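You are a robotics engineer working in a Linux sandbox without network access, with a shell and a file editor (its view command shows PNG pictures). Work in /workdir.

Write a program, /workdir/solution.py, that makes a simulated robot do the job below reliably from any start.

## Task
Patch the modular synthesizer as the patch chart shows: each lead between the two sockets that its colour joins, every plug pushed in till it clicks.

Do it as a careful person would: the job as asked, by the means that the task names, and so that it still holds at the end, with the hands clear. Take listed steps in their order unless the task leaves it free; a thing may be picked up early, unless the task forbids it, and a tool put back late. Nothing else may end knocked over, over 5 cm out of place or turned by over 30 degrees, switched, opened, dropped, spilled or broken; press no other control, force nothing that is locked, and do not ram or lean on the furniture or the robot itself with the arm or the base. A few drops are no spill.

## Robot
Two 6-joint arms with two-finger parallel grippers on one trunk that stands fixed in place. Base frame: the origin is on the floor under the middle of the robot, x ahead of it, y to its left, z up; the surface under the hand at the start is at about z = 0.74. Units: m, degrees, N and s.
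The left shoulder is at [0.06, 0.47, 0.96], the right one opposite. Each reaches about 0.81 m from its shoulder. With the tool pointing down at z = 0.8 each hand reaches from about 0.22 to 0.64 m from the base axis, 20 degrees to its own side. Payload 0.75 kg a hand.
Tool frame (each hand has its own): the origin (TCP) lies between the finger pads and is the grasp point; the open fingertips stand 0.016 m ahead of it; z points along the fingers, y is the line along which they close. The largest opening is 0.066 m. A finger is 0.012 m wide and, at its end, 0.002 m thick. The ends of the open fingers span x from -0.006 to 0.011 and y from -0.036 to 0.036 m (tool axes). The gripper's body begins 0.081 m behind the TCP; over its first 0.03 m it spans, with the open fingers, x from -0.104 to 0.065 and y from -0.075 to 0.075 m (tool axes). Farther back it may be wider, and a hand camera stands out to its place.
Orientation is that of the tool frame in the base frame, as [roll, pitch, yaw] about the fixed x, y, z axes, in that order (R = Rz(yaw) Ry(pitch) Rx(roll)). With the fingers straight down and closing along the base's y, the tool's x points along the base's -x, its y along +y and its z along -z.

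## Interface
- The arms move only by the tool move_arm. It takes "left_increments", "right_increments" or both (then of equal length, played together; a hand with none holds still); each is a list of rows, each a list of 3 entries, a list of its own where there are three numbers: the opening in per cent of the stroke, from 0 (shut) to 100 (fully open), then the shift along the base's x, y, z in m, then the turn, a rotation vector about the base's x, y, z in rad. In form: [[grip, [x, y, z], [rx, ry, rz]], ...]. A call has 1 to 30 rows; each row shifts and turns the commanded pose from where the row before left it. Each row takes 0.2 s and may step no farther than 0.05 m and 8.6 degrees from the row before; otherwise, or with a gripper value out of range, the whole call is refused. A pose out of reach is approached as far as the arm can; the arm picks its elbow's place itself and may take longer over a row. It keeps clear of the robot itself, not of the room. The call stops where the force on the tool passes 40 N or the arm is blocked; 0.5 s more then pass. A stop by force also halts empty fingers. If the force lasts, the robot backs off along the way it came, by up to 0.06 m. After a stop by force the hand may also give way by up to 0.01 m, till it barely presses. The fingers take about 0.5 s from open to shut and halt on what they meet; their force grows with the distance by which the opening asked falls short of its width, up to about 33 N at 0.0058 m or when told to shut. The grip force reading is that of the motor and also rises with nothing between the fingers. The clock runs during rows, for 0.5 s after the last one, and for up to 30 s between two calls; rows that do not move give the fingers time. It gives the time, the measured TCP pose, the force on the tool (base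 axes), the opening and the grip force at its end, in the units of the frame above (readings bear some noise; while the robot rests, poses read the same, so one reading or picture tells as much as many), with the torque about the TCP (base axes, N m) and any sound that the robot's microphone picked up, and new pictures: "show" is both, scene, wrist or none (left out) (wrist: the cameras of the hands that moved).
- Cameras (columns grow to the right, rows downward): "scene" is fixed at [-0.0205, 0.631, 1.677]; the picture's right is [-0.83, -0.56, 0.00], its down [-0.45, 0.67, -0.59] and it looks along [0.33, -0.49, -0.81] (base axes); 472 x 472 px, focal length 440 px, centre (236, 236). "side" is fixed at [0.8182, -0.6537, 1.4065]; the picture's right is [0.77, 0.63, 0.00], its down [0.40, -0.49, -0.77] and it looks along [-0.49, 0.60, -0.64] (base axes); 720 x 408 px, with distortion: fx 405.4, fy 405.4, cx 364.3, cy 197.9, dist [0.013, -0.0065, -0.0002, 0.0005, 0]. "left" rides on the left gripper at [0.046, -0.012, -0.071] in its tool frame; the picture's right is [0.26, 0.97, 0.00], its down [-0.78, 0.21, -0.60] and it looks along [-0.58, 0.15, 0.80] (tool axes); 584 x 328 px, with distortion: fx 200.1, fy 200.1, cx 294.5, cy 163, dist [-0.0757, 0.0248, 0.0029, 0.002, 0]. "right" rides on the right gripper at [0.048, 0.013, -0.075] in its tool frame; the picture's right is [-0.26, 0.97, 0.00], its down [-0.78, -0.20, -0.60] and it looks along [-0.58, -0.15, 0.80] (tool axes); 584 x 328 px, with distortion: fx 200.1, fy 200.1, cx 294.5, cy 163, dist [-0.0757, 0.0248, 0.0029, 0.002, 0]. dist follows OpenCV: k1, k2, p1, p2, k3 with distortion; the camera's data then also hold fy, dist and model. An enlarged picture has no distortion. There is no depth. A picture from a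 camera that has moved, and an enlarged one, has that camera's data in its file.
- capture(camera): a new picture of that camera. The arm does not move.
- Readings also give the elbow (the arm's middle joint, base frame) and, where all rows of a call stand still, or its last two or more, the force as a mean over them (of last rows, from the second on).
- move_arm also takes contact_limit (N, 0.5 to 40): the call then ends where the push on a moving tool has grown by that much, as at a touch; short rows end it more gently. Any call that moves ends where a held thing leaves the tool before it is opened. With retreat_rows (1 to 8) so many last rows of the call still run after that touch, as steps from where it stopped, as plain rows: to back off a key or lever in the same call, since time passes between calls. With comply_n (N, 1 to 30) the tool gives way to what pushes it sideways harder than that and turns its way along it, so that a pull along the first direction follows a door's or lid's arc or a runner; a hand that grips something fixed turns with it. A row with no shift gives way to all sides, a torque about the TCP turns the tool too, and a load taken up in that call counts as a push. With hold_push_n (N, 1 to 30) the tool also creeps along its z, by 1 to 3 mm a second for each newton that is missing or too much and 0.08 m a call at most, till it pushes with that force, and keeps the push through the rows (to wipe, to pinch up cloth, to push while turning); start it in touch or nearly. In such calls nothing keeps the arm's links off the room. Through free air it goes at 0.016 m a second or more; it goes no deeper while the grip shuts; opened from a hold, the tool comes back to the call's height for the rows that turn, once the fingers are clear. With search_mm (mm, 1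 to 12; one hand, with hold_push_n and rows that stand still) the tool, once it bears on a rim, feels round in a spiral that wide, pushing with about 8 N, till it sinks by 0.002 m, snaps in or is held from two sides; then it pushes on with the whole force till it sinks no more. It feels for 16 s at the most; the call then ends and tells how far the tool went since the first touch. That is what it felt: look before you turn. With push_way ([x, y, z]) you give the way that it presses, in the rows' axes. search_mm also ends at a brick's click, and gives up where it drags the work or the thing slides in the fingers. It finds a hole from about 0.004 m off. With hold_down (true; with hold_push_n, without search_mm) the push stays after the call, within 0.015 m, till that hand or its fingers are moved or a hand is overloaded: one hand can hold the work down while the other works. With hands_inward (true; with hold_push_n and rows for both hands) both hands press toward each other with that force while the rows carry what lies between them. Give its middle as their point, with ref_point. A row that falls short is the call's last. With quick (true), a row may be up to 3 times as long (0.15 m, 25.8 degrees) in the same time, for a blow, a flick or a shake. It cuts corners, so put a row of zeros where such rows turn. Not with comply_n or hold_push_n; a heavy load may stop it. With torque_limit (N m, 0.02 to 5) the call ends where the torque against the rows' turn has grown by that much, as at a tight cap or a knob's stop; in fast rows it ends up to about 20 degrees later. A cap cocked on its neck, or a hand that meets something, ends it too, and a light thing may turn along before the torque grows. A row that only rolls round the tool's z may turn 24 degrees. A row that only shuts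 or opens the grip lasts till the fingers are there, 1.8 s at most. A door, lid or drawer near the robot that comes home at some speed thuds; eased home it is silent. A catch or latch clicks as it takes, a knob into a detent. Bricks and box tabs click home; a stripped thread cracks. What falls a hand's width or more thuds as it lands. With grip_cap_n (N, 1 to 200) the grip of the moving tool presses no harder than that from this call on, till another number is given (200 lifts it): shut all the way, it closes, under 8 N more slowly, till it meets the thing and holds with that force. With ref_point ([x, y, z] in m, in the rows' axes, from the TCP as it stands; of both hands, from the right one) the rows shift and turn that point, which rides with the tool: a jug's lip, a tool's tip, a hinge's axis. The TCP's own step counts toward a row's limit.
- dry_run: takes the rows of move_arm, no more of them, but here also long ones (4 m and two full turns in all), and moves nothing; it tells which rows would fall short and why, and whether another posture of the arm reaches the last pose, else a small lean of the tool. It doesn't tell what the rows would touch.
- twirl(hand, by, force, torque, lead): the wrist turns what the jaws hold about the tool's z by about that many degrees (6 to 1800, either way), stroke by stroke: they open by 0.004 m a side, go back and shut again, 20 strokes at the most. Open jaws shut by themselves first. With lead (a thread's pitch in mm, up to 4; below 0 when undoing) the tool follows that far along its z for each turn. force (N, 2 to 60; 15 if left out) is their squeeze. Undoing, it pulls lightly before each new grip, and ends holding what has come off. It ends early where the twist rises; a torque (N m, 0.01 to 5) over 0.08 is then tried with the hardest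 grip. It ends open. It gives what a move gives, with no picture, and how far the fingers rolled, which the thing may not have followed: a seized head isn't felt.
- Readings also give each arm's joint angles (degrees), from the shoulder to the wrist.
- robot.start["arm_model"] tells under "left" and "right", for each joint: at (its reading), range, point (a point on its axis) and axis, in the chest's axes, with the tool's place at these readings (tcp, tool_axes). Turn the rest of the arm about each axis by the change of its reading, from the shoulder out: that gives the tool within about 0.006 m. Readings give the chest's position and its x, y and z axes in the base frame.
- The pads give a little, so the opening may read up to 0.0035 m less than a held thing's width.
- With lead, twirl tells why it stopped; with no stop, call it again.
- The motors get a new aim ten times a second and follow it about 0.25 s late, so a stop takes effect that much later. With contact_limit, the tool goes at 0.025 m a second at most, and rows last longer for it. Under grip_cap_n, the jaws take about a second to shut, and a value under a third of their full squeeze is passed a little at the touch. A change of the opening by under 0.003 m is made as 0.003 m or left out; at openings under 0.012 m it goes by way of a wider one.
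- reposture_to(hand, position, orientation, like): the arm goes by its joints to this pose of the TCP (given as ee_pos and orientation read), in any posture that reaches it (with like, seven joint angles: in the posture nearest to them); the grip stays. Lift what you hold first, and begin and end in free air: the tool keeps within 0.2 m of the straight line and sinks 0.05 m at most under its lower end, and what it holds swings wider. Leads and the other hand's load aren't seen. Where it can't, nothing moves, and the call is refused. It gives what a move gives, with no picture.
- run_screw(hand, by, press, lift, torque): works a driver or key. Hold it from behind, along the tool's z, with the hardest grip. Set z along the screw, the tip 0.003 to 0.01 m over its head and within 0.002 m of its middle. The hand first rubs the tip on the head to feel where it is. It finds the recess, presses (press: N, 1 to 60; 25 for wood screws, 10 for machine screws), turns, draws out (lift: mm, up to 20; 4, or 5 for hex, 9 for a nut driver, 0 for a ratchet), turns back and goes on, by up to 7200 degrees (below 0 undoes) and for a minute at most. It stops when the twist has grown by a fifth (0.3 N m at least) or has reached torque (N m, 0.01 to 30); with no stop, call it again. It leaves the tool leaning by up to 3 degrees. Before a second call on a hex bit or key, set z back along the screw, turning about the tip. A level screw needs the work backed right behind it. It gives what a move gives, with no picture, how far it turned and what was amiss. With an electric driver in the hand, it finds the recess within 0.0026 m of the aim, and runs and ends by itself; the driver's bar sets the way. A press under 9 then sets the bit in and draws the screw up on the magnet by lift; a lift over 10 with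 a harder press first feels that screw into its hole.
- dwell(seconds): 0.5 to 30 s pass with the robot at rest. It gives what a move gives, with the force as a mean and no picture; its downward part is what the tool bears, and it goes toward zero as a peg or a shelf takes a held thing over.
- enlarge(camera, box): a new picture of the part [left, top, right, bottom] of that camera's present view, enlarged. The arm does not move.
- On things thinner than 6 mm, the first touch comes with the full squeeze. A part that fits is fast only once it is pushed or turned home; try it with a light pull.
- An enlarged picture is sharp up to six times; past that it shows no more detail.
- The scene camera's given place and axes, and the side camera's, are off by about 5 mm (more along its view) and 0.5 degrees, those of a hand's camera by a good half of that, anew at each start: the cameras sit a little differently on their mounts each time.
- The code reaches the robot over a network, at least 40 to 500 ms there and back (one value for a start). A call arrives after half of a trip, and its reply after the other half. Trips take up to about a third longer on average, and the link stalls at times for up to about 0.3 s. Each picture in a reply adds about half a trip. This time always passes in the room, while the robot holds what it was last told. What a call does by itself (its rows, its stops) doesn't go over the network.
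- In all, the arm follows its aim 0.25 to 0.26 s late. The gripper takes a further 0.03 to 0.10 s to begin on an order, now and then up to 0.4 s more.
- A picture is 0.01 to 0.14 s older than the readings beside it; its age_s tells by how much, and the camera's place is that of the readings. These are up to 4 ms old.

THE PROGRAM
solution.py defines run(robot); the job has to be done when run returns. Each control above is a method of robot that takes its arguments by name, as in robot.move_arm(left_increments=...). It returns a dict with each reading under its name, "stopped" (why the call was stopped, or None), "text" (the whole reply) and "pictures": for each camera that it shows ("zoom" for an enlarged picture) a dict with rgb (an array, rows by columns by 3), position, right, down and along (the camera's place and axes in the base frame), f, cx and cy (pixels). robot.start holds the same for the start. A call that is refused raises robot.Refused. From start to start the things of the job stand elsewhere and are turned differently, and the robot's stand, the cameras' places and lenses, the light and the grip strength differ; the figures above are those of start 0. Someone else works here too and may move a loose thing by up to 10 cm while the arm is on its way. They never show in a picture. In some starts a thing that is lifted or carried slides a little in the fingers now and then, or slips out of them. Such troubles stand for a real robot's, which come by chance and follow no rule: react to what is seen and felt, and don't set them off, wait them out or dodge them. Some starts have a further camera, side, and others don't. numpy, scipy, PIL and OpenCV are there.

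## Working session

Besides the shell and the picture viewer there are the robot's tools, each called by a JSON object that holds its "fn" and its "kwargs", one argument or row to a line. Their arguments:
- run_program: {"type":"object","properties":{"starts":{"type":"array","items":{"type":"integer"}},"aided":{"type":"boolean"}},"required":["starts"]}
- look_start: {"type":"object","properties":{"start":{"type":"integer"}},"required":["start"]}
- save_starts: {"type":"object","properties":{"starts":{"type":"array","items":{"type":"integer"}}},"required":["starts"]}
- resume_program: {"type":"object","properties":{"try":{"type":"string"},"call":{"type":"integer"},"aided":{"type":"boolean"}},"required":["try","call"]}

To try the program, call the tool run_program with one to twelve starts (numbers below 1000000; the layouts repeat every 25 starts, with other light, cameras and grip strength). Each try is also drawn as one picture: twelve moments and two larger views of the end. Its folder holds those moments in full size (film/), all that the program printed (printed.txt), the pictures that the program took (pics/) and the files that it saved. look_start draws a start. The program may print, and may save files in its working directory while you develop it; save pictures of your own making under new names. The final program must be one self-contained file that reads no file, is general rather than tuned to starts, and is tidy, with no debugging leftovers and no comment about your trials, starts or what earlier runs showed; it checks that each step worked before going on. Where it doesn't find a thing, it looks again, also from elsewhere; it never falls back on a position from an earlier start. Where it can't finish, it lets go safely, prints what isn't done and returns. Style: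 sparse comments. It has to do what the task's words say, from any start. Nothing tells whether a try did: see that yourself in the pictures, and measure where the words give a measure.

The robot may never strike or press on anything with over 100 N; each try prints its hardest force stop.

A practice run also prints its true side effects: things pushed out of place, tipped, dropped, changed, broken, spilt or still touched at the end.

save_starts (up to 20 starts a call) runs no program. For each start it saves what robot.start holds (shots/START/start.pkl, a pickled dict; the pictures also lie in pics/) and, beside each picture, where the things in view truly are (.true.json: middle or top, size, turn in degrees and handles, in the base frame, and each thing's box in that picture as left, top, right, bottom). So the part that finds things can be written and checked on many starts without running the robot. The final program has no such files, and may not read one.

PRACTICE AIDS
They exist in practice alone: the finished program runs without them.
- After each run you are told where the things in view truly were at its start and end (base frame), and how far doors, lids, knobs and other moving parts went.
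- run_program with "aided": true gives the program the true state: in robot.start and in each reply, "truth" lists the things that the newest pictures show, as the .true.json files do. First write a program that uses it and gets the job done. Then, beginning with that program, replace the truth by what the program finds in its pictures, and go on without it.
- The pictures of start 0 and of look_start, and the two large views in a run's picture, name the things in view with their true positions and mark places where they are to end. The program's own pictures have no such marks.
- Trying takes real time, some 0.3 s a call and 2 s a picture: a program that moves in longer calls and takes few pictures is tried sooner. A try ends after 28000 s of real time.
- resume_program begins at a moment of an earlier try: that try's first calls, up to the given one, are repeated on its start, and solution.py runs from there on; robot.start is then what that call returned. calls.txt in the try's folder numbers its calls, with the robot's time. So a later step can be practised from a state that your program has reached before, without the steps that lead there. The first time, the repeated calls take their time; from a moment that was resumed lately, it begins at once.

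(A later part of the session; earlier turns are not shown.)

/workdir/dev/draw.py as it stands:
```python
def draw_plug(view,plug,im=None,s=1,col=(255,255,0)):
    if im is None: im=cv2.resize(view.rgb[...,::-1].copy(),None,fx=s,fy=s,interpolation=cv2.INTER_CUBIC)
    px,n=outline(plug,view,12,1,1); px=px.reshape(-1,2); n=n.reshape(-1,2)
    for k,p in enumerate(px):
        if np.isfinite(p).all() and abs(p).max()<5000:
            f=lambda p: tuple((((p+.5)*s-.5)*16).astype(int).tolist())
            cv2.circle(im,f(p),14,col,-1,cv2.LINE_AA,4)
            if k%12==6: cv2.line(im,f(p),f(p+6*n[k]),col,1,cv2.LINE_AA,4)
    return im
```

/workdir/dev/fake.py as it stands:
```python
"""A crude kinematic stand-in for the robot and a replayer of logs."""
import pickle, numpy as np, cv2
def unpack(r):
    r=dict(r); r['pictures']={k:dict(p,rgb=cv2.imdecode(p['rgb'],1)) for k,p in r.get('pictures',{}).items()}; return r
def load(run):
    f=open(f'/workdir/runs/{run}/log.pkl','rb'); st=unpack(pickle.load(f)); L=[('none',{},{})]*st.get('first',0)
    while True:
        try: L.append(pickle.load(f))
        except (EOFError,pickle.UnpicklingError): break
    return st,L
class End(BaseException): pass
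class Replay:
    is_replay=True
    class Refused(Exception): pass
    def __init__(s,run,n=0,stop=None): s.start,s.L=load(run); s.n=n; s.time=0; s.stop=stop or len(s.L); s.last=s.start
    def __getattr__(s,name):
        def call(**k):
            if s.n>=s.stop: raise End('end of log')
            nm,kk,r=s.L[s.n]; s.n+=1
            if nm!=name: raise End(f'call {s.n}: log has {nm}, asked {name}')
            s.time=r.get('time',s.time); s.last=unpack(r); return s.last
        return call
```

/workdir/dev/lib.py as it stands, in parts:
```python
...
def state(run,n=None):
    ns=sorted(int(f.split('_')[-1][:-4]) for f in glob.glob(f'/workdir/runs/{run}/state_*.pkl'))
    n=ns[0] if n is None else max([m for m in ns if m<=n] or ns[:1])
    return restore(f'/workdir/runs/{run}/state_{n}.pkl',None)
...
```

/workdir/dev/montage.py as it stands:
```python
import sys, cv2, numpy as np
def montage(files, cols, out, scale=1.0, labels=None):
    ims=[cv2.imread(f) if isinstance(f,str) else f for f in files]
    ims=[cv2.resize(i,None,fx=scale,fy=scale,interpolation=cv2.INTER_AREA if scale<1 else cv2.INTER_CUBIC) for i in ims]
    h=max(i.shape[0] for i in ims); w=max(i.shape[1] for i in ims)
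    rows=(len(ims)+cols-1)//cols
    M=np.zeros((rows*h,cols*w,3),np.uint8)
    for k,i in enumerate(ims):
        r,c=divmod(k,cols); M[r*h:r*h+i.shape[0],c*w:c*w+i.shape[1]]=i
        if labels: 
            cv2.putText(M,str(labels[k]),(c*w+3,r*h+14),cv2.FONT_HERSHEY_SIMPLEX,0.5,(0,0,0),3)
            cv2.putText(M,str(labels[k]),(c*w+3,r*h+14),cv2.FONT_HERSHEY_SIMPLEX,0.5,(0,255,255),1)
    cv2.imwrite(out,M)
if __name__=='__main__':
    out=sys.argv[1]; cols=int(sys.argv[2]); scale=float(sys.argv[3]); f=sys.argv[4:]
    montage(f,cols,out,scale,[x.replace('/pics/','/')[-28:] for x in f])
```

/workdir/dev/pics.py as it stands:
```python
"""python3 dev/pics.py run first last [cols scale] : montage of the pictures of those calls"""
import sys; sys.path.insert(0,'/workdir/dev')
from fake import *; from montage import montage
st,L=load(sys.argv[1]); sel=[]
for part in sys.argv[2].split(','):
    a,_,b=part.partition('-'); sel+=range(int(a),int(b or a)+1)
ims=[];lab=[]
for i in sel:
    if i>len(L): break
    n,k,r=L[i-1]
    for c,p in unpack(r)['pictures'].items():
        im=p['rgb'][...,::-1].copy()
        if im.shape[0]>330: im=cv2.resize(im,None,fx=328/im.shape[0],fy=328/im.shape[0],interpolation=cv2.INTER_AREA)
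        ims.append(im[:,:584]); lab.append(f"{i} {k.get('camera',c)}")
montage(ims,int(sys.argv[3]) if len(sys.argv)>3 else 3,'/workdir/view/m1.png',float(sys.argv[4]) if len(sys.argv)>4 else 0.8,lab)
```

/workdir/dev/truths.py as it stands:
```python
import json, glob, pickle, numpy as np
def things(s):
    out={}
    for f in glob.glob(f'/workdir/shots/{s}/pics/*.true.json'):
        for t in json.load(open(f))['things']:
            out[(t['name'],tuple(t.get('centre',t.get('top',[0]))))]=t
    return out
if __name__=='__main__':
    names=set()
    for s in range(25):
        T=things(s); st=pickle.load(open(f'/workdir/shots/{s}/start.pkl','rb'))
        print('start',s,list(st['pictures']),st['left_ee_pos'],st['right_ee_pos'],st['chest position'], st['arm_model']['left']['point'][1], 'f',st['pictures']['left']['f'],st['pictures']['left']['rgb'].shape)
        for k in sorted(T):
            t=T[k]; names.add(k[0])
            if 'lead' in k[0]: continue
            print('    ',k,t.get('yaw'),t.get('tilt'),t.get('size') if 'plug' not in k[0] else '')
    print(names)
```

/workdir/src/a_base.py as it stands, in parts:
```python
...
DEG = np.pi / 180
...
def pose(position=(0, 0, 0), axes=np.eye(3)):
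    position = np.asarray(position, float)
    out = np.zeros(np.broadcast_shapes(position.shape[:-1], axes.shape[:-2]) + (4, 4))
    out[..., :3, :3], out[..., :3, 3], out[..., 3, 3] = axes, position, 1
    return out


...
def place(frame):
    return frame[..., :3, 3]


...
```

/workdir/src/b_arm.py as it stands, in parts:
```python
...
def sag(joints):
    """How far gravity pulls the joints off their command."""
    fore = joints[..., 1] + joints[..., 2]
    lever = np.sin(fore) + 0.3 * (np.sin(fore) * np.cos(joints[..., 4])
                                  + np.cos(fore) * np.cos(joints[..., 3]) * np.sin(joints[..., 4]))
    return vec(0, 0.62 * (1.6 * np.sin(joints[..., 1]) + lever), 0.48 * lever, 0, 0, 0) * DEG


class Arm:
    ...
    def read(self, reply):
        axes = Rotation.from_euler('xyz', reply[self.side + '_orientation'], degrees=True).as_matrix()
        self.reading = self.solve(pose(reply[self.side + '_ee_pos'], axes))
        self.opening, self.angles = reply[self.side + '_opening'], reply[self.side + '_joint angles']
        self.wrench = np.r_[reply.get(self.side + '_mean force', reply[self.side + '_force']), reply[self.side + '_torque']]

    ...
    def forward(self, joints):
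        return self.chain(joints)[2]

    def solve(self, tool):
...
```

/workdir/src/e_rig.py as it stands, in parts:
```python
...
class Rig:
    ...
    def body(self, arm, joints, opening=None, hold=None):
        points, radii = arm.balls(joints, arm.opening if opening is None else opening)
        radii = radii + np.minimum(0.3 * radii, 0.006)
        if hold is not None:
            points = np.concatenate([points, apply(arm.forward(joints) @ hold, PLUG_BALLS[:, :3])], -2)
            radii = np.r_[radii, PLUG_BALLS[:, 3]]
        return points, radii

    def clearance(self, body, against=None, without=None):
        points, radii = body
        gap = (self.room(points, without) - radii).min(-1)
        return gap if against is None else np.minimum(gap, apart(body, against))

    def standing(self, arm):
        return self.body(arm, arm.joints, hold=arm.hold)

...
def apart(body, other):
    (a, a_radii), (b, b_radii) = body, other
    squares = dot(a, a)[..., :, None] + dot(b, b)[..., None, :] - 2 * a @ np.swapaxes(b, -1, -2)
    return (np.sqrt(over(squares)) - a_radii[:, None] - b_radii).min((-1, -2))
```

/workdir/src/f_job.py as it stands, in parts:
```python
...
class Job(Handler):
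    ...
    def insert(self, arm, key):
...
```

View /workdir/view/m1.png

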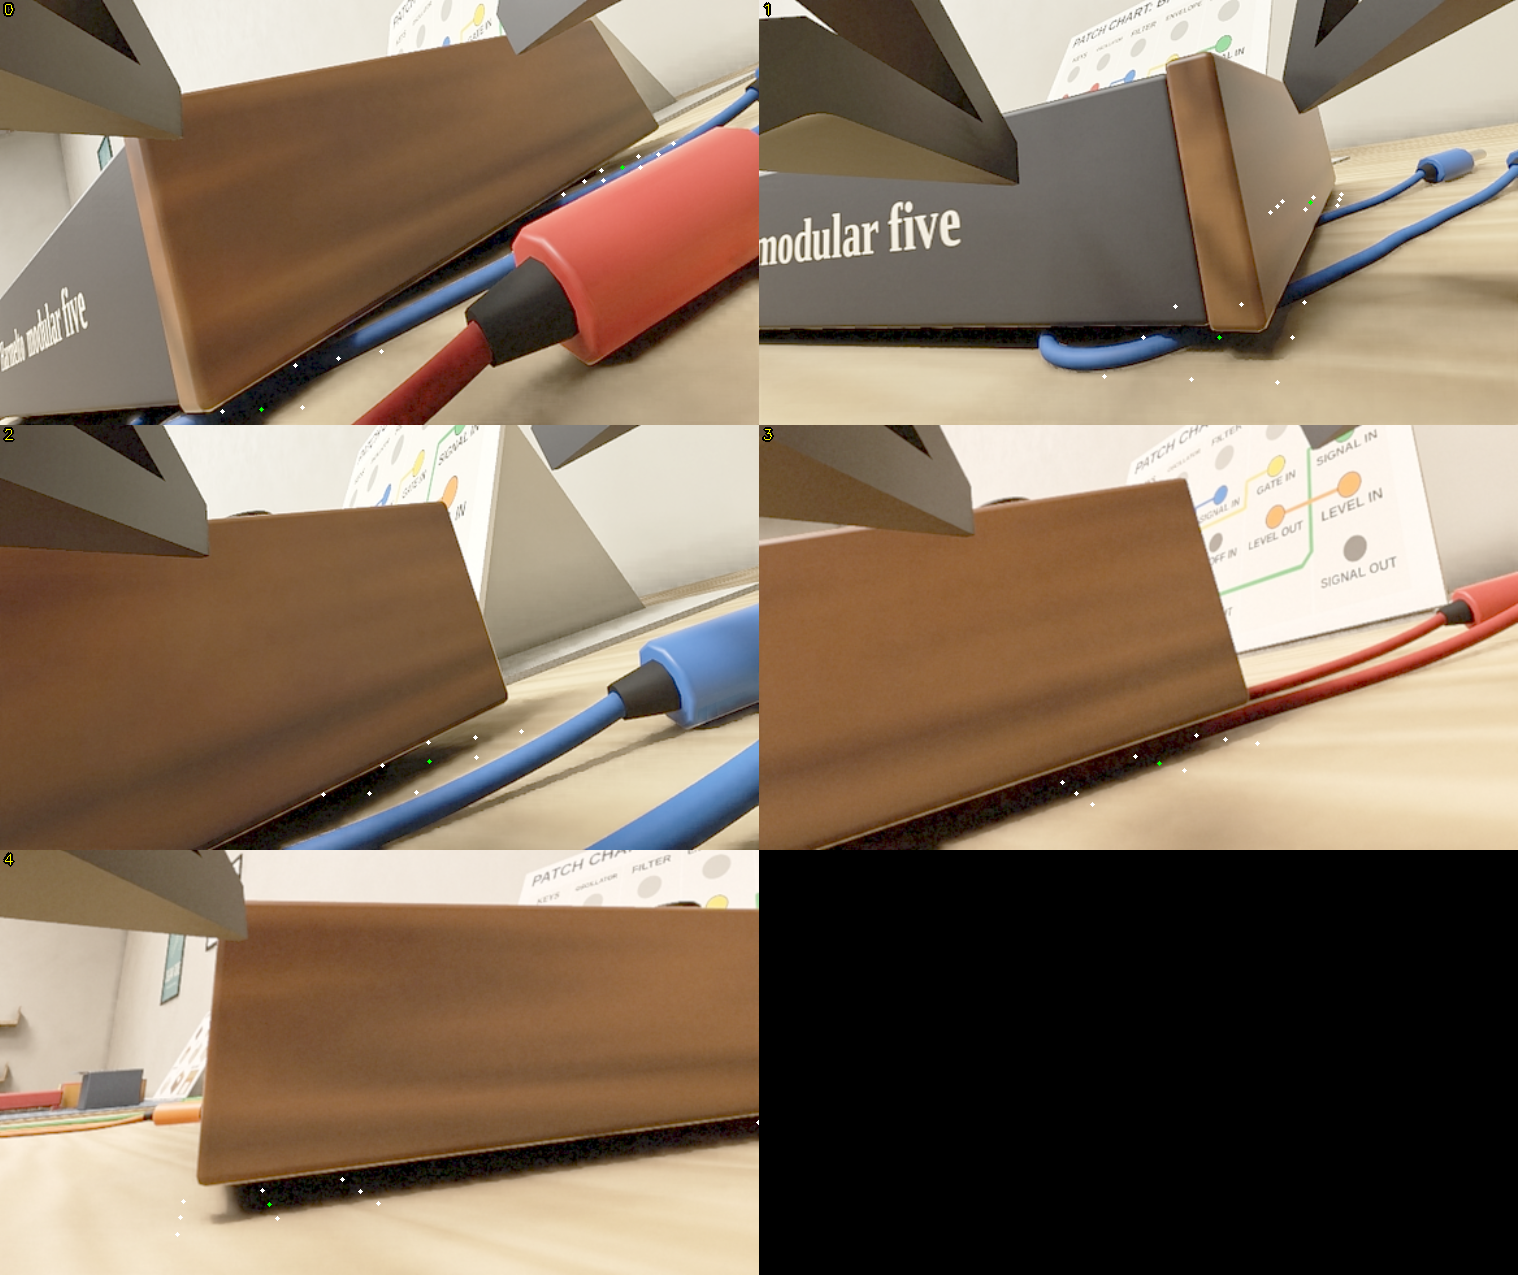

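```bash
cd /workdir; cat dev/n.sh; W=170 bash dev/n.sh 016_start28 26 400 'find|spot|close|TROUBLE|put down|in hand|gripped|pick plan' | head -70
```

```text
#!/bin/bash
# n.sh RUN [from] [to] [extra filter]
grep -v "   miss\|checkpoint\|insert plan\|   spot" /workdir/runs/$1/notes.txt | awk -v a=${2:-0} -v b=${3:-99999} '{n=substr($1,2)+0; if (n>=a && n<=b) print}' | grep -v "${4:-zzzz}" | sed 's/  */ /g; s/\[ /[/g' | cut -c1-${W:-190}
[26 93s] chart contrast -0.4505898
[27 96s] chart [0.63 -0.17 0.74] {'red': [(0, 0), (1, 0)], 'orange': [(3, 1), (4, 1)], 'yellow': [(0, 1), (3, 0)], 'green': [(2, 2), (4, 0)], 'blue': [(1, 2), (2, 0)]}
[28 97s] resync [-0.08 -1.56 -1.49] [-0.27 -0.43 -0.26 0.03 -0.3 -0.15] , 70.0, 6.4] right_elbow: [0.078, -0.468, 1.2648] chest position: [-0.0001, 0.0, 0.96] chest axes:
[29 98s] resync [-1.4 0.14 -1.14] [0.27 -0.23 -0.24 0.11 0.08 -0.19] 69.7, 6.4] right_elbow: [0.0772, -0.4679, 1.2652] chest position: [-0.0001, 0.0, 0.96] chest axes: [[
[30 99s] resync [-0.1 0.41 -0.1 ] [0.2 -0.25 -0.2 0.11 0.06 -0.27] 69.6, 6.4] right_elbow: [0.0772, -0.4679, 1.2652] chest position: [-0.0001, 0.0, 0.96] chest axes: [[1.
[31 101s] find blue [0.54 0.24 0.75] []
[33 108s] find blue [0.54 -0.42 0.75] [array([445.28, -474.22, 747.69])]
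[33 108s] pick plan left [-67.01 -78.79] [32.21 -13.71] 0.02 158.69 0 [-66.7 98.62 -91.6 -26.8 16. -57.7 ]
[33 108s] pick plan right [-0.08 -87.39] [10.24 33.35] 0.02 0.20 0 [-0.24 44.5 92.93 0.02 41.21 -4.17]
[33 108s] pick plan right [0.1 -86.99] [10.27 33.42] 0.02 0.20 0 [-0.34 44.33 93.28 0.36 40.65 -4.52]
[35 112s] pick plan right [-0.1 -88. ] [9.28 34.61] 0.02 0.17 0 [-0.2 44.07 93.81 0.15 39.64 -4.71]
[35 112s] close [444.76 -474.03 747.75] 740.49 [1. 0.08 0.01] 0.91 plan 0.17 22.00
[38 117s] at grip [0.95 -0.25 1.22] [-6.1 -1.1 4.1]
[39 118s] gripped right 4.90 [37.32 0.27 6.98]
[41 120s] in hand right [38.43 -0.01 5.92] -87.01 along 34.79 score 0.86 4.90
[41 120s] handover plan [293.24 -144.12 928.64] [-21.32 18.09 24.36 178.02] 0.52 [37.41 18.08 102.12 32.62 49.98 44.13] [-79.8 61.53 33.74 38.8 64.34 109.28]
[43 125s] in hand right [38.05 -0.01 5.94] -87.27 along 34.41 score 0.87 4.90
[46 134s] taker sees [1.24 0.08 -1.31] [-0.02 -0.14 0. ] 1.16
[50 139s] at grip [0.72 0.27 0.46] [0.8 -0.3 2.6]
[51 141s] gripped left 13.60 [4.94 -0.27 7.02]
[54 144s] in hand left [5.14 0.01 5.36] 32.97 along 1.43 score 1.03 13.60
[54 144s] put down left [424.16 273.8 761.57] [26.94 13.74 -178.75] 2.41
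[61 162s] find blue [0.42 0.28 0.75] [array([423.01, 267.38, 747.68])]
[61 162s] pick plan left [-0.07 -90.53] [9.26 34.74] 0.02 0.19 0 [-24.38 46.59 88.68 -0.4 44.81 -60.63]
[61 162s] pick plan right [24.89 -34.08] [38.74 -13.53] 0.03 38.12 0 [67.99 98.3 -4.33 -31.47 26.41 65.93]
[61 162s] pick plan left [-0. -88.45] [9.37 35.48] 0.02 0.20 0 [-25.2 46.17 89.51 2.29 43.49 -63.38]
[63 167s] pick plan left [-0.03 -85.58] [8.26 36.93] 0.01 1.09 341 [-26.87 45.22 91.59 8.13 40.8 -69.68]
[63 167s] close [421.55 267.61 748.22] 740.49 [0.8 0.6 0.03] 1.06 plan 1.09 14.00
[65 171s] at grip [-0.96 -1.18 -2.82] [-0.5 -1.2 9.5]
[66 172s] gripped left 4.90 [41.46 1.18 8.34]
[68 174s] in hand left [41.4 0.03 7.17] -84.54 along 37.61 score 1.10 4.90
[68 174s] handover plan [288.61 -14.12 931.79] [-7.57 21.7 -24.85 180.95] 0.14 [-51.06 49.07 52.34 -29.49 73.7 -42.28] [80.7 41.78 70.72 -48.35 72.93 -73.71]
[70 179s] in hand left [41.61 -0. 7.61] -84.76 along 37.78 score 1.12 4.90
[72 187s] taker sees [-0.28 -1.35 -2.31] [-0.21 1.18 -0. ] 1.12
[75 190s] at grip [-0.7 0.48 -1.55] [-0.4 0.5 2.4]
[76 192s] gripped right 13.60 [5.99 -0.42 9.21]
[79 196s] in hand right [7.07 -0.02 8.41] 26.27 along -1.86 score 1.04 13.60
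[80 199s] find blue [0.42 0.26 0.75] []
[81 201s] find blue [0.5 0.22 0.75] []
[82 203s] find blue [0.32 0.3 0.75] []
[83 206s] find blue [0.56 0.16 0.75] []
[83 206s] TROUBLE no loose blue plug was found
[86 214s] rings 8 8
[87 214s] in hand right [6.13 0.01 11.1 ] 24.52 along -3.83 score 0.79 13.30
[89 217s] in hand right [6.17 0.01 10.44] 25.48 along -3.27 score 0.77 13.30
[89 217s] ring [-0.51 0.22 0. ] 0.8666667 tip [-0.53 -0.99 17.67]
[91 221s] down [-0.31 -1. 27.86] [1.3 2.2 2.6]
[92 224s] press 2.50 [-1.08 -0.74 22.84] [-0.4 -0.5 1.2] 0
[93 227s] press 7 [-1.39 -0.53 18.41] [1.8 2.2 8.4] 0
[94 230s] press 12 [-0.99 -0.36 13.68] [2.4 3.4 13.9] 0
[95 233s] press 17 [0.05 -0.24 9.72] [1.6 1.9 16.6] 0
[96 236s] press 20 [0.28 -0.49 7.1 ] [2.4 4.3 20.1] 0
[97 239s] press 23 [-0.05 -0.37 2.68] [3.1 2.8 22.2] 0
[98 242s] # None ['heard: snap']
[98 242s] press 25 [0.18 -0.61 -1.64] [3.6 5.2 23.2] 1
[104 254s] find blue [0.42 0.26 0.75] [array([349.49, -25.57, 808.86])]
[104 254s] pick plan left [0.02 -87.13] [11.7 33.04] 0.02 0.37 0 [-57.9 58.48 51.14 0.19 70.71 -149.45]
[104 254s] pick plan right [-0.1 -87.1] [11.76 33.5 ] 0.02 0.25 0 [59.01 62.52 43.33 0.14 73.75 -32.52]
[105 256s] pick plan right [-0.03 -86.78] [11.73 33.25] 0.02 0.25 0 [58.91 62.25 43.87 0.39 73.26 -32.69]
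[107 261s] TROUBLE the blue plug is not where it was
[111 271s] find blue [0.34 -0.02 0.81] [array([291.92, -178.45, 747.82])]
[111 271s] pick plan left [13.22 -47.11] [11.82 37.16] 0.01 3.59 0 [-69.16 79.12 34.19 -22.27 23.18 47.71]
[111 271s] pick plan right [4.66 -89.9 ] [9.59 35.16] 0.02 0.39 0 [50.68 34.83 112.88 -8.95 31.07 152.97]
[112 277s] pick plan right [4.66 -89.97] [10.02 34.15] 0.02 0.40 0 [50.76 34.83 112.74 -8.85 31.15 152.95]
[114 281s] pick plan right [3.88 -92.35] [9.98 30.71] 0.02 0.76 99 [49.41 34.24 114.25 -3.9 27.56 145.66]
[114 281s] close [290.21 -179.06 747.75] 740.49 [-0.05 -1. 0. ] 1.01 plan 0.76 22.00
[116 285s] at grip [-0.63 -1.96 0.15] [-3.8 -4.5 9.5]
[117 287s] gripped right 4.90 [35.01 1.93 11.09]
[119 288s] in hand right [35.57 0. 7.77] -92.09 along 31.84 score 0.91 4.90
[119 288s] handover plan [296.14 -139.77 925.29] [-17.78 17.44 24. 177.56] 0.32 [35.99 22.26 97.93 36.12 56.05 37.42] [-80.01 62.49 32.89 40.43 66.21 105.39]
```

```bash
cd /workdir; python3 dev/pics.py 016_start28 80-83,104-111 3 0.8; cat > dev/g.sh <<'E'
#!/bin/bash
# g.sh RUN from to pattern : only the notes that match
awk -v a=${2:-0} -v b=${3:-99999} '{n=substr($1,2)+0; if (n>=a && n<=b) print}' /workdir/runs/$1/notes.txt | grep -E "$4" | sed 's/  */ /g; s/\[ /[/g' | cut -c1-${W:-170}
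E
chmod +x dev/g.sh; dev/g.sh 016_start28 119 400 'find|TROUBLE|press|DONE'
```

```text
[140 330s] press 2.50 [-0.97 0.91 19.75] [-1.7 3.7 2.5] 1
[141 333s] press 7 [-1.26 1.08 12.94] [2.1 -3.3 5.9] 1
[142 336s] press 12 [-0.56 0.27 10.84] [3.3 -4.1 15.1] 1
[143 339s] press 17 [0.03 0.17 9.64] [1.5 -2. 19.4] 1
[144 342s] press 20 [-0.46 0.96 2.02] [7.3 -9.8 18.8] 1
[145 346s] press 23 [-0.46 0.75 -1.38] [-0.7 -0.4 24.7] 2
[149 350s] DONE {(1, 2): 'blue', (2, 0): 'blue'} set()
```

View /workdir/view/m1.png

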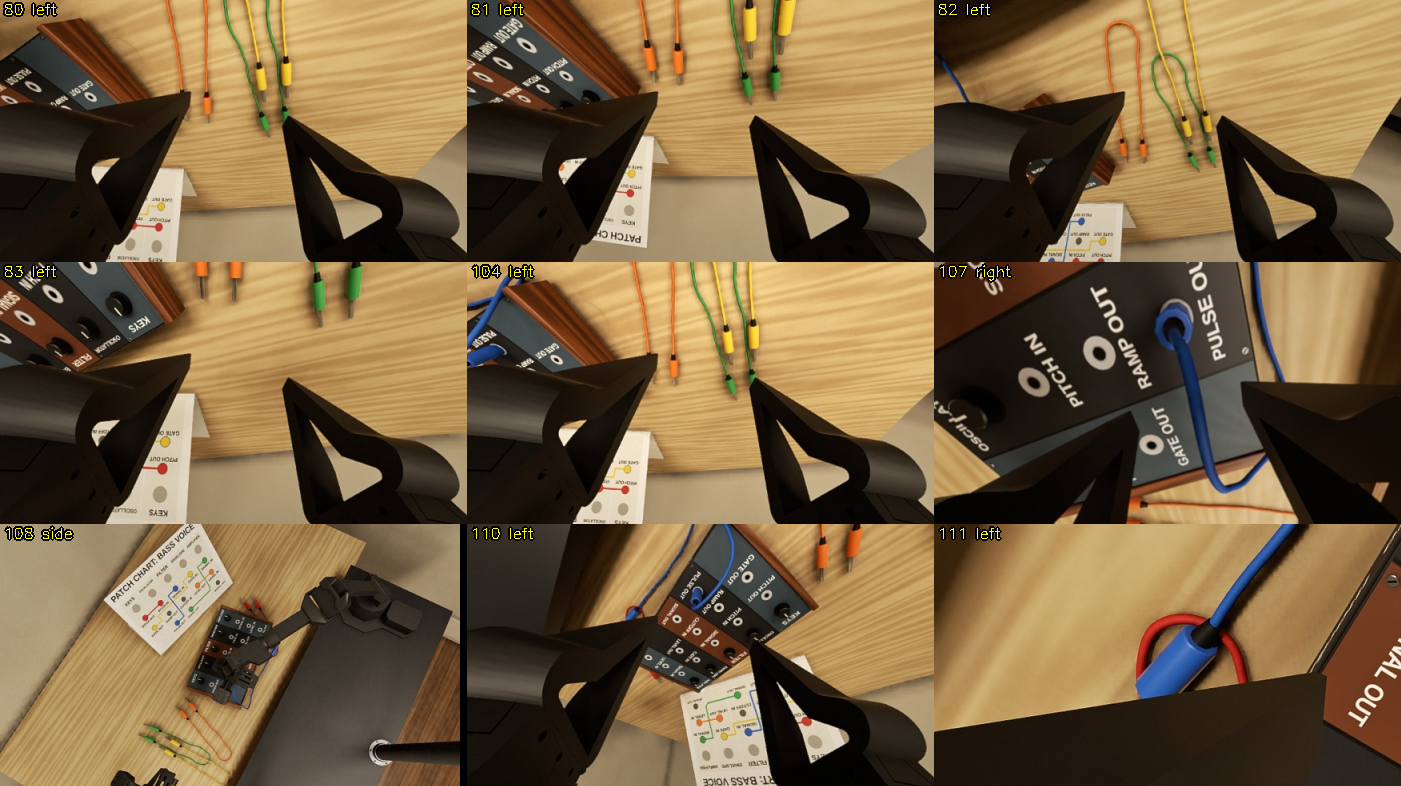

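```bash
cd /workdir; cat dev/lay.py; cat dev/p1.py; nproc
```

```text
from lib import *
from truths import things
class Stub:
    def __init__(s,st): s.start=st
def layout(s):
    T=things(s); st=pickle.load(open(f'/workdir/shots/{s}/start.pkl','rb'))
    J=Job(Stub(st)); P={}
    for (name,c),t in T.items():
        if name=='modular synthesizer': J.panel=pose([c[0],c[1],0.801])@rz((t['yaw']+90)*DEG)
        if name.endswith('plug'):
            d=true_plug(t); d*=np.sign(d[0]); P.setdefault(name.split()[0],[]).append(facing(np.array(c)-0.01*d,d))
    K={n.split()[1]:np.array(c) for (n,c),t in T.items() if n.endswith('knob')}
    if not any(n=='modular synthesizer' for n,c in T):
        J.call=lambda *a,**k: st; J.glimpse()
        idx={'keys':0,'oscillator':1,'filter':2,'envelope':3,'amplifier':4}; k=list(K)[0]
        J.panel[:2,3]+=(K[k]-apply(J.panel,KNOBS)[idx[k]])[:2]; del J.call
    for a in J.arms: a.reading=a.solve(pose(a.shoulder + [0.3, -0.04 * a.sign, 0]) @ ry(np.pi))
    ch=[t for (n,c),t in T.items() if 'chart' in n]
    J.chart=pose([0.95,0,0.74])@ry(-CHART_LEAN)
    return J,P,ch
if __name__=='__main__':
    for s in range(25):
        J,P,ch=layout(s); line=f'{s} panel {place(J.panel)[:2].round(2)} {np.arctan2(J.panel[1,0],J.panel[0,0])/DEG:.0f} sh {J.left.shoulder.round(2)}'
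        for c in P:
            v=[min([J.plan_pick(a,p)[0] for a in J.arms if norm(place(p)-a.shoulder)<0.85]+[99]) for p in P[c]]
            if max(v)>0.6 or len(v)<2: line+=f' | {c} '+' '.join(f'{place(p)[:2].round(2)}:{x:.1f}' for p,x in zip(P[c],v))
        print(line,flush=True)
from lay import *
import time
# offline dry check of the planners and the step logic on the layouts
class Dry(Job):
    def follow(s,arm,path,*a,**k):
        g=s.clearance(s.body(arm,path,hold=arm.hold),s.standing(s.other(arm))); s.log.append(f'{arm.side[0]}{g.min()*1000:.0f}')
        arm.reading=path[-1]-arm.offset; arm.opening=arm.grip if arm.hold is None else arm.opening; return {}
    def set_grip(s,arm,o): arm.grip=arm.opening=o
    def take(s,arm,plug,tool):
        arm.hold=arm.anchor=inv(arm.tool)@plug; arm.opening=0.0047 if grip_place(arm.hold)>0.02 else 0.0137; s.log.append(f'[{arm.side[0]} takes {grip_angle(arm.hold)/DEG:.0f} {grip_place(arm.hold)*1000:.0f}]')
    def inspect(s,*a): pass
    def zoom(s,*a): pass
    def view(s,*a): pass
    def panel_moved(s,*a): return False
    def clutter(s,*a): return np.zeros((0,3))
    def locate(s,v,c,g): return s.target,1
    def find(s,arms,views=0): return list(s.P[s.colour])
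    def pick(s,arm,plug,by_pin):
        s.target=plug; Job.pick(s,arm,plug,by_pin); s.P[s.colour]=[p for p in s.P[s.colour] if p is not plug]
    def tow(s,arm,mate):
        n=len(s.log); Job.tow(s,arm,mate)
        if len(s.log)>n: s.log.append('TOWED'); mate=facing(s.open_place(arm),X)
        s.P[s.colour]=[s.trailing(mate,s.ready_place(arm))]
    def put_down(s,arm):
        h=arm.hold; s.log.append('PUTDOWN'); Job.put_down(s,arm); s.P[s.colour].append(facing([*s.last_seen[s.colour][:2],s.table+BARREL_RADIUS],X))
    def enter(s,arm,key): return nearest_roll(s.seat(key),arm.hold,arm.tool)
    def press(s,arm,home,*a): arm.reading=arm.solve(home)-arm.offset; s.clicks+=1; s.log.append('CLICK'); return 0
    def relax(s,arm): pass
    def plan_handover(s,g,h):
        r=Job.plan_handover(s,g,h); return r
fit_plug_real=fit_plug
import lib; lib.fit_plug=lambda v,c,model,*a: (model(np.zeros(5)),1); lib.snap=lambda *a:0; lib.checkpoint=lambda *a:0
PATCH={'orange':[(3,1),(4,1)],'green':[(2,2),(4,0)],'blue':[(1,2),(2,0)],'yellow':[(0,1),(3,0)],'red':[(0,0),(1,0)]}
def dry(s):
    J,P,_=layout(s); J.__class__=Dry; J.P=P; J.patch=PATCH; return J
if __name__=='__main__':
  for s in map(int,sys.argv[1:]):
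    J=dry(s); print('layout',s,place(J.panel))
    for c in PATCH:
        if len(J.P.get(c,[]))<2: J.seated.update({k:c for k in PATCH[c]}); continue
        J.log=[]; t=time.time(); J.patch_lead(c); print('  ',c,round(time.time()-t,1),' '.join(J.log))
2
```

```bash
cd /workdir/dev; time python3 lay.py 2>&1 | sed 's/  */ /g; s/\[ /[/g' | cut -c1-260
```

```text
0 panel [0.43 0.03] -5 sh [0.06 0.47 0.96]
1 panel [0.5 -0.07] 9 sh [0.06 0.47 0.96]
2 panel [0.46 -0. ] 5 sh [0.06 0.47 0.96]
3 panel [0.42 -0.08] 7 sh [0.06 0.47 0.96]
4 panel [0.43 -0.09] -1 sh [0.06 0.47 0.96] | orange [0.63 0.08]:2.2 [0.62 0.04]:4.7
5 panel [0.5 -0.01] 13 sh [0.06 0.47 0.96]
6 panel [0.48 0.11] 6 sh [0.06 0.47 0.96] | blue [0.61 -0.12]:1.4 [0.59 -0.16]:0.3
7 panel [0.5 -0.05] -15 sh [0.06 0.47 0.96] | red [0.69 -0.25]:1.6 [0.67 -0.29]:0.4
8 panel [0.52 -0.1 ] 12 sh [0.06 0.47 0.96]
9 panel [0.52 -0.11] 5 sh [0.06 0.47 0.96]
10 panel [0.51 -0. ] 0 sh [0.06 0.47 0.96]
11 panel [0.45 0.01] 5 sh [0.06 0.47 0.96]
12 panel [0.5 0.05] -3 sh [0.06 0.47 0.96]
13 panel [0.48 0.11] -5 sh [0.06 0.47 0.96]
14 panel [0.46 -0.1 ] 16 sh [0.06 0.47 0.96]
15 panel [0.47 0.04] 15 sh [0.06 0.47 0.96]
16 panel [0.53 0.06] 4 sh [0.06 0.47 0.96]
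17 panel [0.44 -0.11] -13 sh [0.06 0.47 0.96]
18 panel [0.5 0.01] -13 sh [0.06 0.47 0.96]
19 panel [0.47 -0.01] -16 sh [0.06 0.47 0.96]
20 panel [0.5 0.05] -5 sh [0.06 0.47 0.96]
21 panel [0.43 -0.1 ] 21 sh [0.06 0.47 0.96]
22 panel [0.48 0.01] -7 sh [0.06 0.47 0.96]
23 panel [0.5 -0.08] 6 sh [0.06 0.47 0.96]
24 panel [0.44 -0.09] -5 sh [0.06 0.47 0.96]
real	0m47.895s
user	0m46.642s
sys	0m1.232s
```

```bash
cd /workdir; dev/g.sh 016_start25 26 400 '# |TROUBLE' | cut -c1-400; W=400 dev/g.sh 016_start25 26 400 '# .*reach'; W=420 dev/g.sh 016_start38 26 400 '# |TROUBLE|put down'; python3 - <<'E'
import pickle
st=pickle.load(open('shots/0/start.pkl','rb')); print(st['arm_model']['left']['range'], st['arm_model']['right']['range'])
E
```

```text
[85 186s] # None ['heard: snap']
[93 194s] TROUBLE the plug was not seen in the left hand
[104 210s] # None ['left hand out of reach, approached as far as the arm can: row 4 (row 4: joint 5 at its end (1 is at the shoulder); short by 0.014 m and 0.0 degrees)']
[104 210s] TROUBLE the left arm was stopped: out of reach
[119 243s] # None ['heard: snap']
[104 210s] # None ['left hand out of reach, approached as far as the arm can: row 4 (row 4: joint 5 at its end (1 is at the shoulder); short by 0.014 m and 0.0 degrees)']
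[75 165s] TROUBLE the left hand does not see the plug
[81 173s] TROUBLE the left hand does not see the plug
[86 177s] TROUBLE the left hand does not see the plug
[87 177s] put down right [470.16 -229.24 759.62] [-19.63 19.57 -180.95] 2.22
[88 182s] # stopped in row 14 (right hand): the arm was blocked; the commanded pose is now the measured one ['stops so far: 1', 'stopped in row 14 (right hand): the arm was blocked; the commanded pose is now the measured one']
[88 182s] TROUBLE the right arm was stopped: stopped in row 14 (right hand): the arm was blocked; the commanded pose is now the measured one
[90 185s] # None ['stops so far: 1']
[92 192s] # None ['heard: thud', 'stops so far: 1']
[93 194s] # None ['stops so far: 1']
[[-175.0, 175.0], [-104.0, 70.0], [0.0, 0.0], [2.0, 178.0], [-175.0, 175.0], [-105.0, 126.0], [-175.0, 175.0]] [[-175.0, 175.0], [-104.0, 70.0], [0.0, 0.0], [2.0, 178.0], [-175.0, 175.0], [-105.0, 126.0], [-175.0, 175.0]]
```

```bash
cd /workdir; python3 - <<'E'
import sys; sys.path.insert(0,'dev')
from lib import *
for run,side,rng in (('016_start25','left',range(100,106)),('016_start38','right',range(86,94))):
    st,L=load(run); J=state(run); a=getattr(J,side); print(run,'offset',a.offset/DEG)
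    for i in rng:
        n,k,r=L[i-1]
        if side+'_ee_pos' in r:
            a.read(r); print(i,n,list(k)[-1],len(k.get(side+'_increments',[])),a.reading/DEG,r[side+'_joint angles'],place(a.tool),r[side+'_force'],a.opening)
E
python3 dev/pics.py 016_start38 66-89 4 0.6; ls runs/016_start38/*.jpg
```

```text
016_start25 offset [-1.07  0.1  -0.13  1.01 -2.18 -1.16]
100 move_arm right_increments 0 [-34.6   61.97  44.94 -42.3  117.97 -43.56] [34.6, 50.7, 0.0, 56.3, 42.4, 117.9, 43.5] [0.34 0.12 0.91] [6.3, -4.4, -3.5] 0.0048
102 move_arm right_increments 0 [-34.53  61.94  45.03 -42.28 117.91 -43.58] [34.6, 50.7, 0.0, 56.3, 42.3, 118.0, 43.5] [0.34 0.12 0.91] [6.7, -4.2, -2.9] 0.0048
103 move_arm left_increments 2 [-34.54  61.96  44.95 -42.24 118.01 -43.56] [34.5, 50.7, 0.0, 56.3, 42.3, 118.0, 43.5] [0.34 0.12 0.91] [4.3, -2.6, -1.6] 0.0258
104 move_arm left_increments 5 [-32.47  66.69  31.46 -44.21 125.47 -48.26] [32.5, 55.4, 0.0, 42.8, 44.2, 125.5, 48.2] [0.37 0.12 0.93] [-11.0, 6.2, 0.2] 0.0258
016_start38 offset [ 0.41  0.15  0.02  0.08 -1.95 -1.44]
88 move_arm right_increments 14 [ 51.3   39.55  90.66 -38.03  40.38 -88.68] [51.3, 28.3, 0.0, 101.8, -38.0, 40.4, -88.8] [ 0.42 -0.14  0.82] [-3.0, 1.5, -1.1] 0.0119
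90 move_arm left_increments 0 [ 51.32  39.59  90.52 -37.96  40.52 -88.67] [51.3, 28.3, 0.0, 101.7, -38.0, 40.5, -88.8] [ 0.42 -0.14  0.83] [-2.3, 2.4, 0.7] 0.0119
91 reposture_to orientation 0 [ 51.62  39.5   90.58 -37.81  40.13 -88.79] [51.6, 28.3, 0.0, 101.7, -37.9, 40.2, -88.8] [ 0.42 -0.14  0.83] [1.1, 3.1, -1.1] 0.0119
92 move_arm right_increments 28 [  7.22   3.93 106.47  -0.25  71.36   8.9 ] [7.2, -7.2, 0.0, 117.6, -0.2, 71.4, 8.8] [ 0.36 -0.43  0.96] [5.2, 1.2, -0.9] 0.011
93 move_arm left_increments 0 [  7.18   3.95 106.48  -0.23  71.43   8.85] [7.2, -7.2, 0.0, 117.7, -0.2, 71.4, 8.8] [ 0.36 -0.43  0.96] [4.4, 1.2, -0.6] 0.011
runs/016_start38/snap_044_side.jpg
runs/016_start38/snap_055_side.jpg
runs/016_start38/snap_067_side.jpg
runs/016_start38/snap_076_side.jpg
runs/016_start38/snap_082_side.jpg
runs/016_start38/snap_087_side.jpg
runs/016_start38/snap_089_side.jpg
```

View /workdir/view/m1.png

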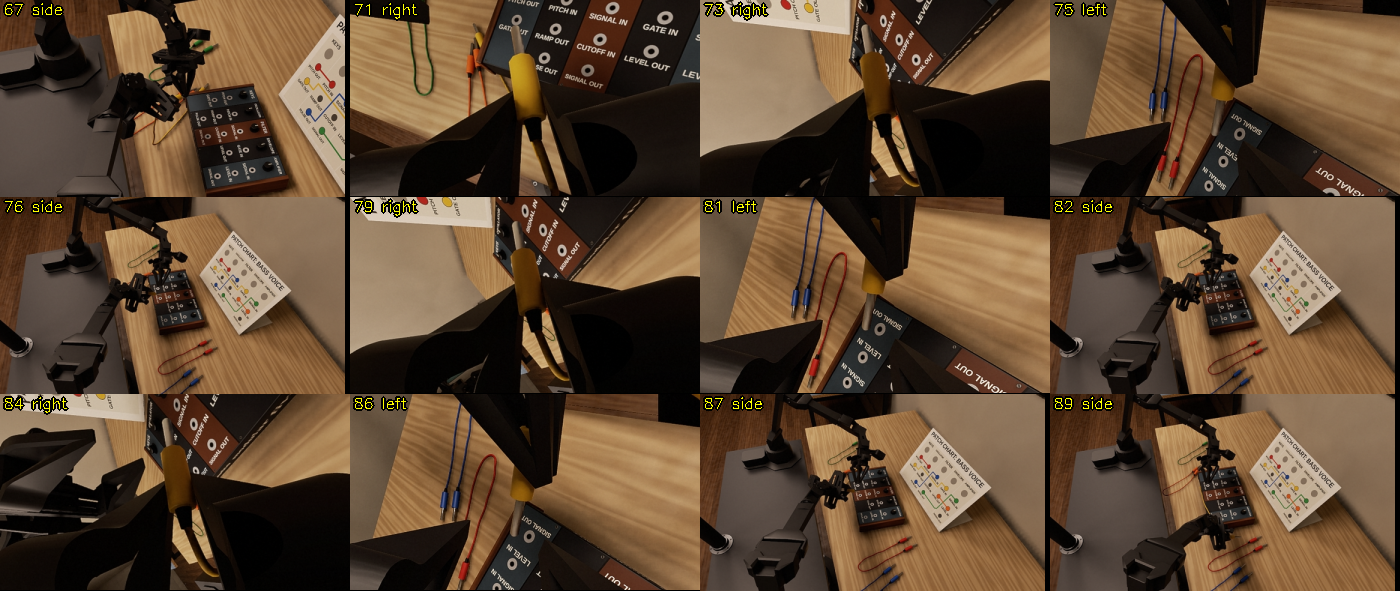

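```bash
cd /workdir; python3 - <<'E'
import sys; sys.path.insert(0,'dev')
from lib import *
run='016_start38'; st,L=load(run); J=state(run,88); a=J.right
print(sorted(int(f.split('_')[-1][:-4]) for f in glob.glob(f'runs/{run}/state_*.pkl')))
for i in range(83,89):
    n,k,r=L[i-1]
    if 'right_ee_pos' in r and i<88:
        for x in J.arms: x.read(r)
n,k,r=L[87]; rows=k['right_increments']; T=a.forward(a.reading-sag(a.joints))
print('start',a.reading/DEG, len(rows))
for j,(g,s,t) in enumerate(rows,1):
    T=pose(place(T)+s,Rotation.from_rotvec(t).as_matrix()@T[:3,:3]); q=a.solve(T)
    print(j,(q/DEG).round(1),place(T).round(3),round(float(J.clearance(J.body(a,q+a.offset,hold=a.hold)))*1000),round(float(apart(J.body(a,q+a.offset),J.standing(J.left)))*1000))
a.read(r); print(a.reading/DEG,J.clearance(J.standing(a)),r['right_torque'],r['time'],L[85][2].get('time'))
print(r['text'][:300])
E
```

```text
[28, 36, 48, 59, 71, 76, 82]
start [ 69.63  38.76  75.77 -51.57  34.78 -23.2 ] 14
1 [ 68.1  38.9  75.6 -50.3  35.7 -26.6] [0.36 0.04 0.94] 115 26
2 [ 66.   39.   76.8 -49.5  36.3 -31.4] [0.38 0.02 0.93] 106 28
3 [ 63.9  39.1  78.  -48.7  37.  -36.3] [ 0.39 -0.    0.92] 97 36
4 [ 61.8  39.3  79.3 -47.8  37.7 -41.2] [ 0.4  -0.02  0.91] 87 38
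5 [ 59.6  39.4  80.6 -47.   38.3 -46.2] [ 0.41 -0.04  0.9 ] 77 41
6 [ 57.4  39.5  81.8 -46.1  39.  -51.2] [ 0.43 -0.07  0.89] 66 50
7 [ 55.2  39.6  83.1 -45.2  39.6 -56.3] [ 0.44 -0.09  0.88] 59 64
8 [ 53.   39.7  84.5 -44.4  40.3 -61.4] [ 0.44 -0.11  0.86] 59 81
9 [ 50.7  39.8  85.8 -43.5  40.9 -66.7] [ 0.45 -0.14  0.85] 66 100
10 [ 48.4  40.   87.2 -42.5  41.6 -72. ] [ 0.46 -0.16  0.84] 78 121
11 [ 46.   40.1  88.6 -41.6  42.2 -77.4] [ 0.46 -0.18  0.84] 80 144
12 [ 43.7  40.2  90.1 -40.6  42.9 -82.9] [ 0.46 -0.21  0.83] 71 166
13 [ 41.2  40.3  91.5 -39.6  43.5 -88.5] [ 0.46 -0.23  0.82] 62 190
14 [ 41.2  40.3  91.5 -39.6  43.5 -88.5] [ 0.46 -0.23  0.82] 62 190
[ 51.3   39.55  90.66 -38.03  40.38 -88.68] 0.06423165248823477 [-0.01, -0.01, -0.01] 181.7 None
time: 181.7
left_ee_pos: [0.3949, 0.0748, 0.9625]
left_orientation: [-130.8, -19.7, 175.7]
left_force: [-0.1, -0.5, 0.5]
left_torque: [-0.03, 0.0, 0.13]
left_opening: 0.0397
left_grip_force: 0.1
left_joint angles: [32.4, 26.2, 0.0, 86.8, 56.9, 67.0, 13.3]
left_elbow: [0.2171, 0.3701, 1.2028]
right_e
```

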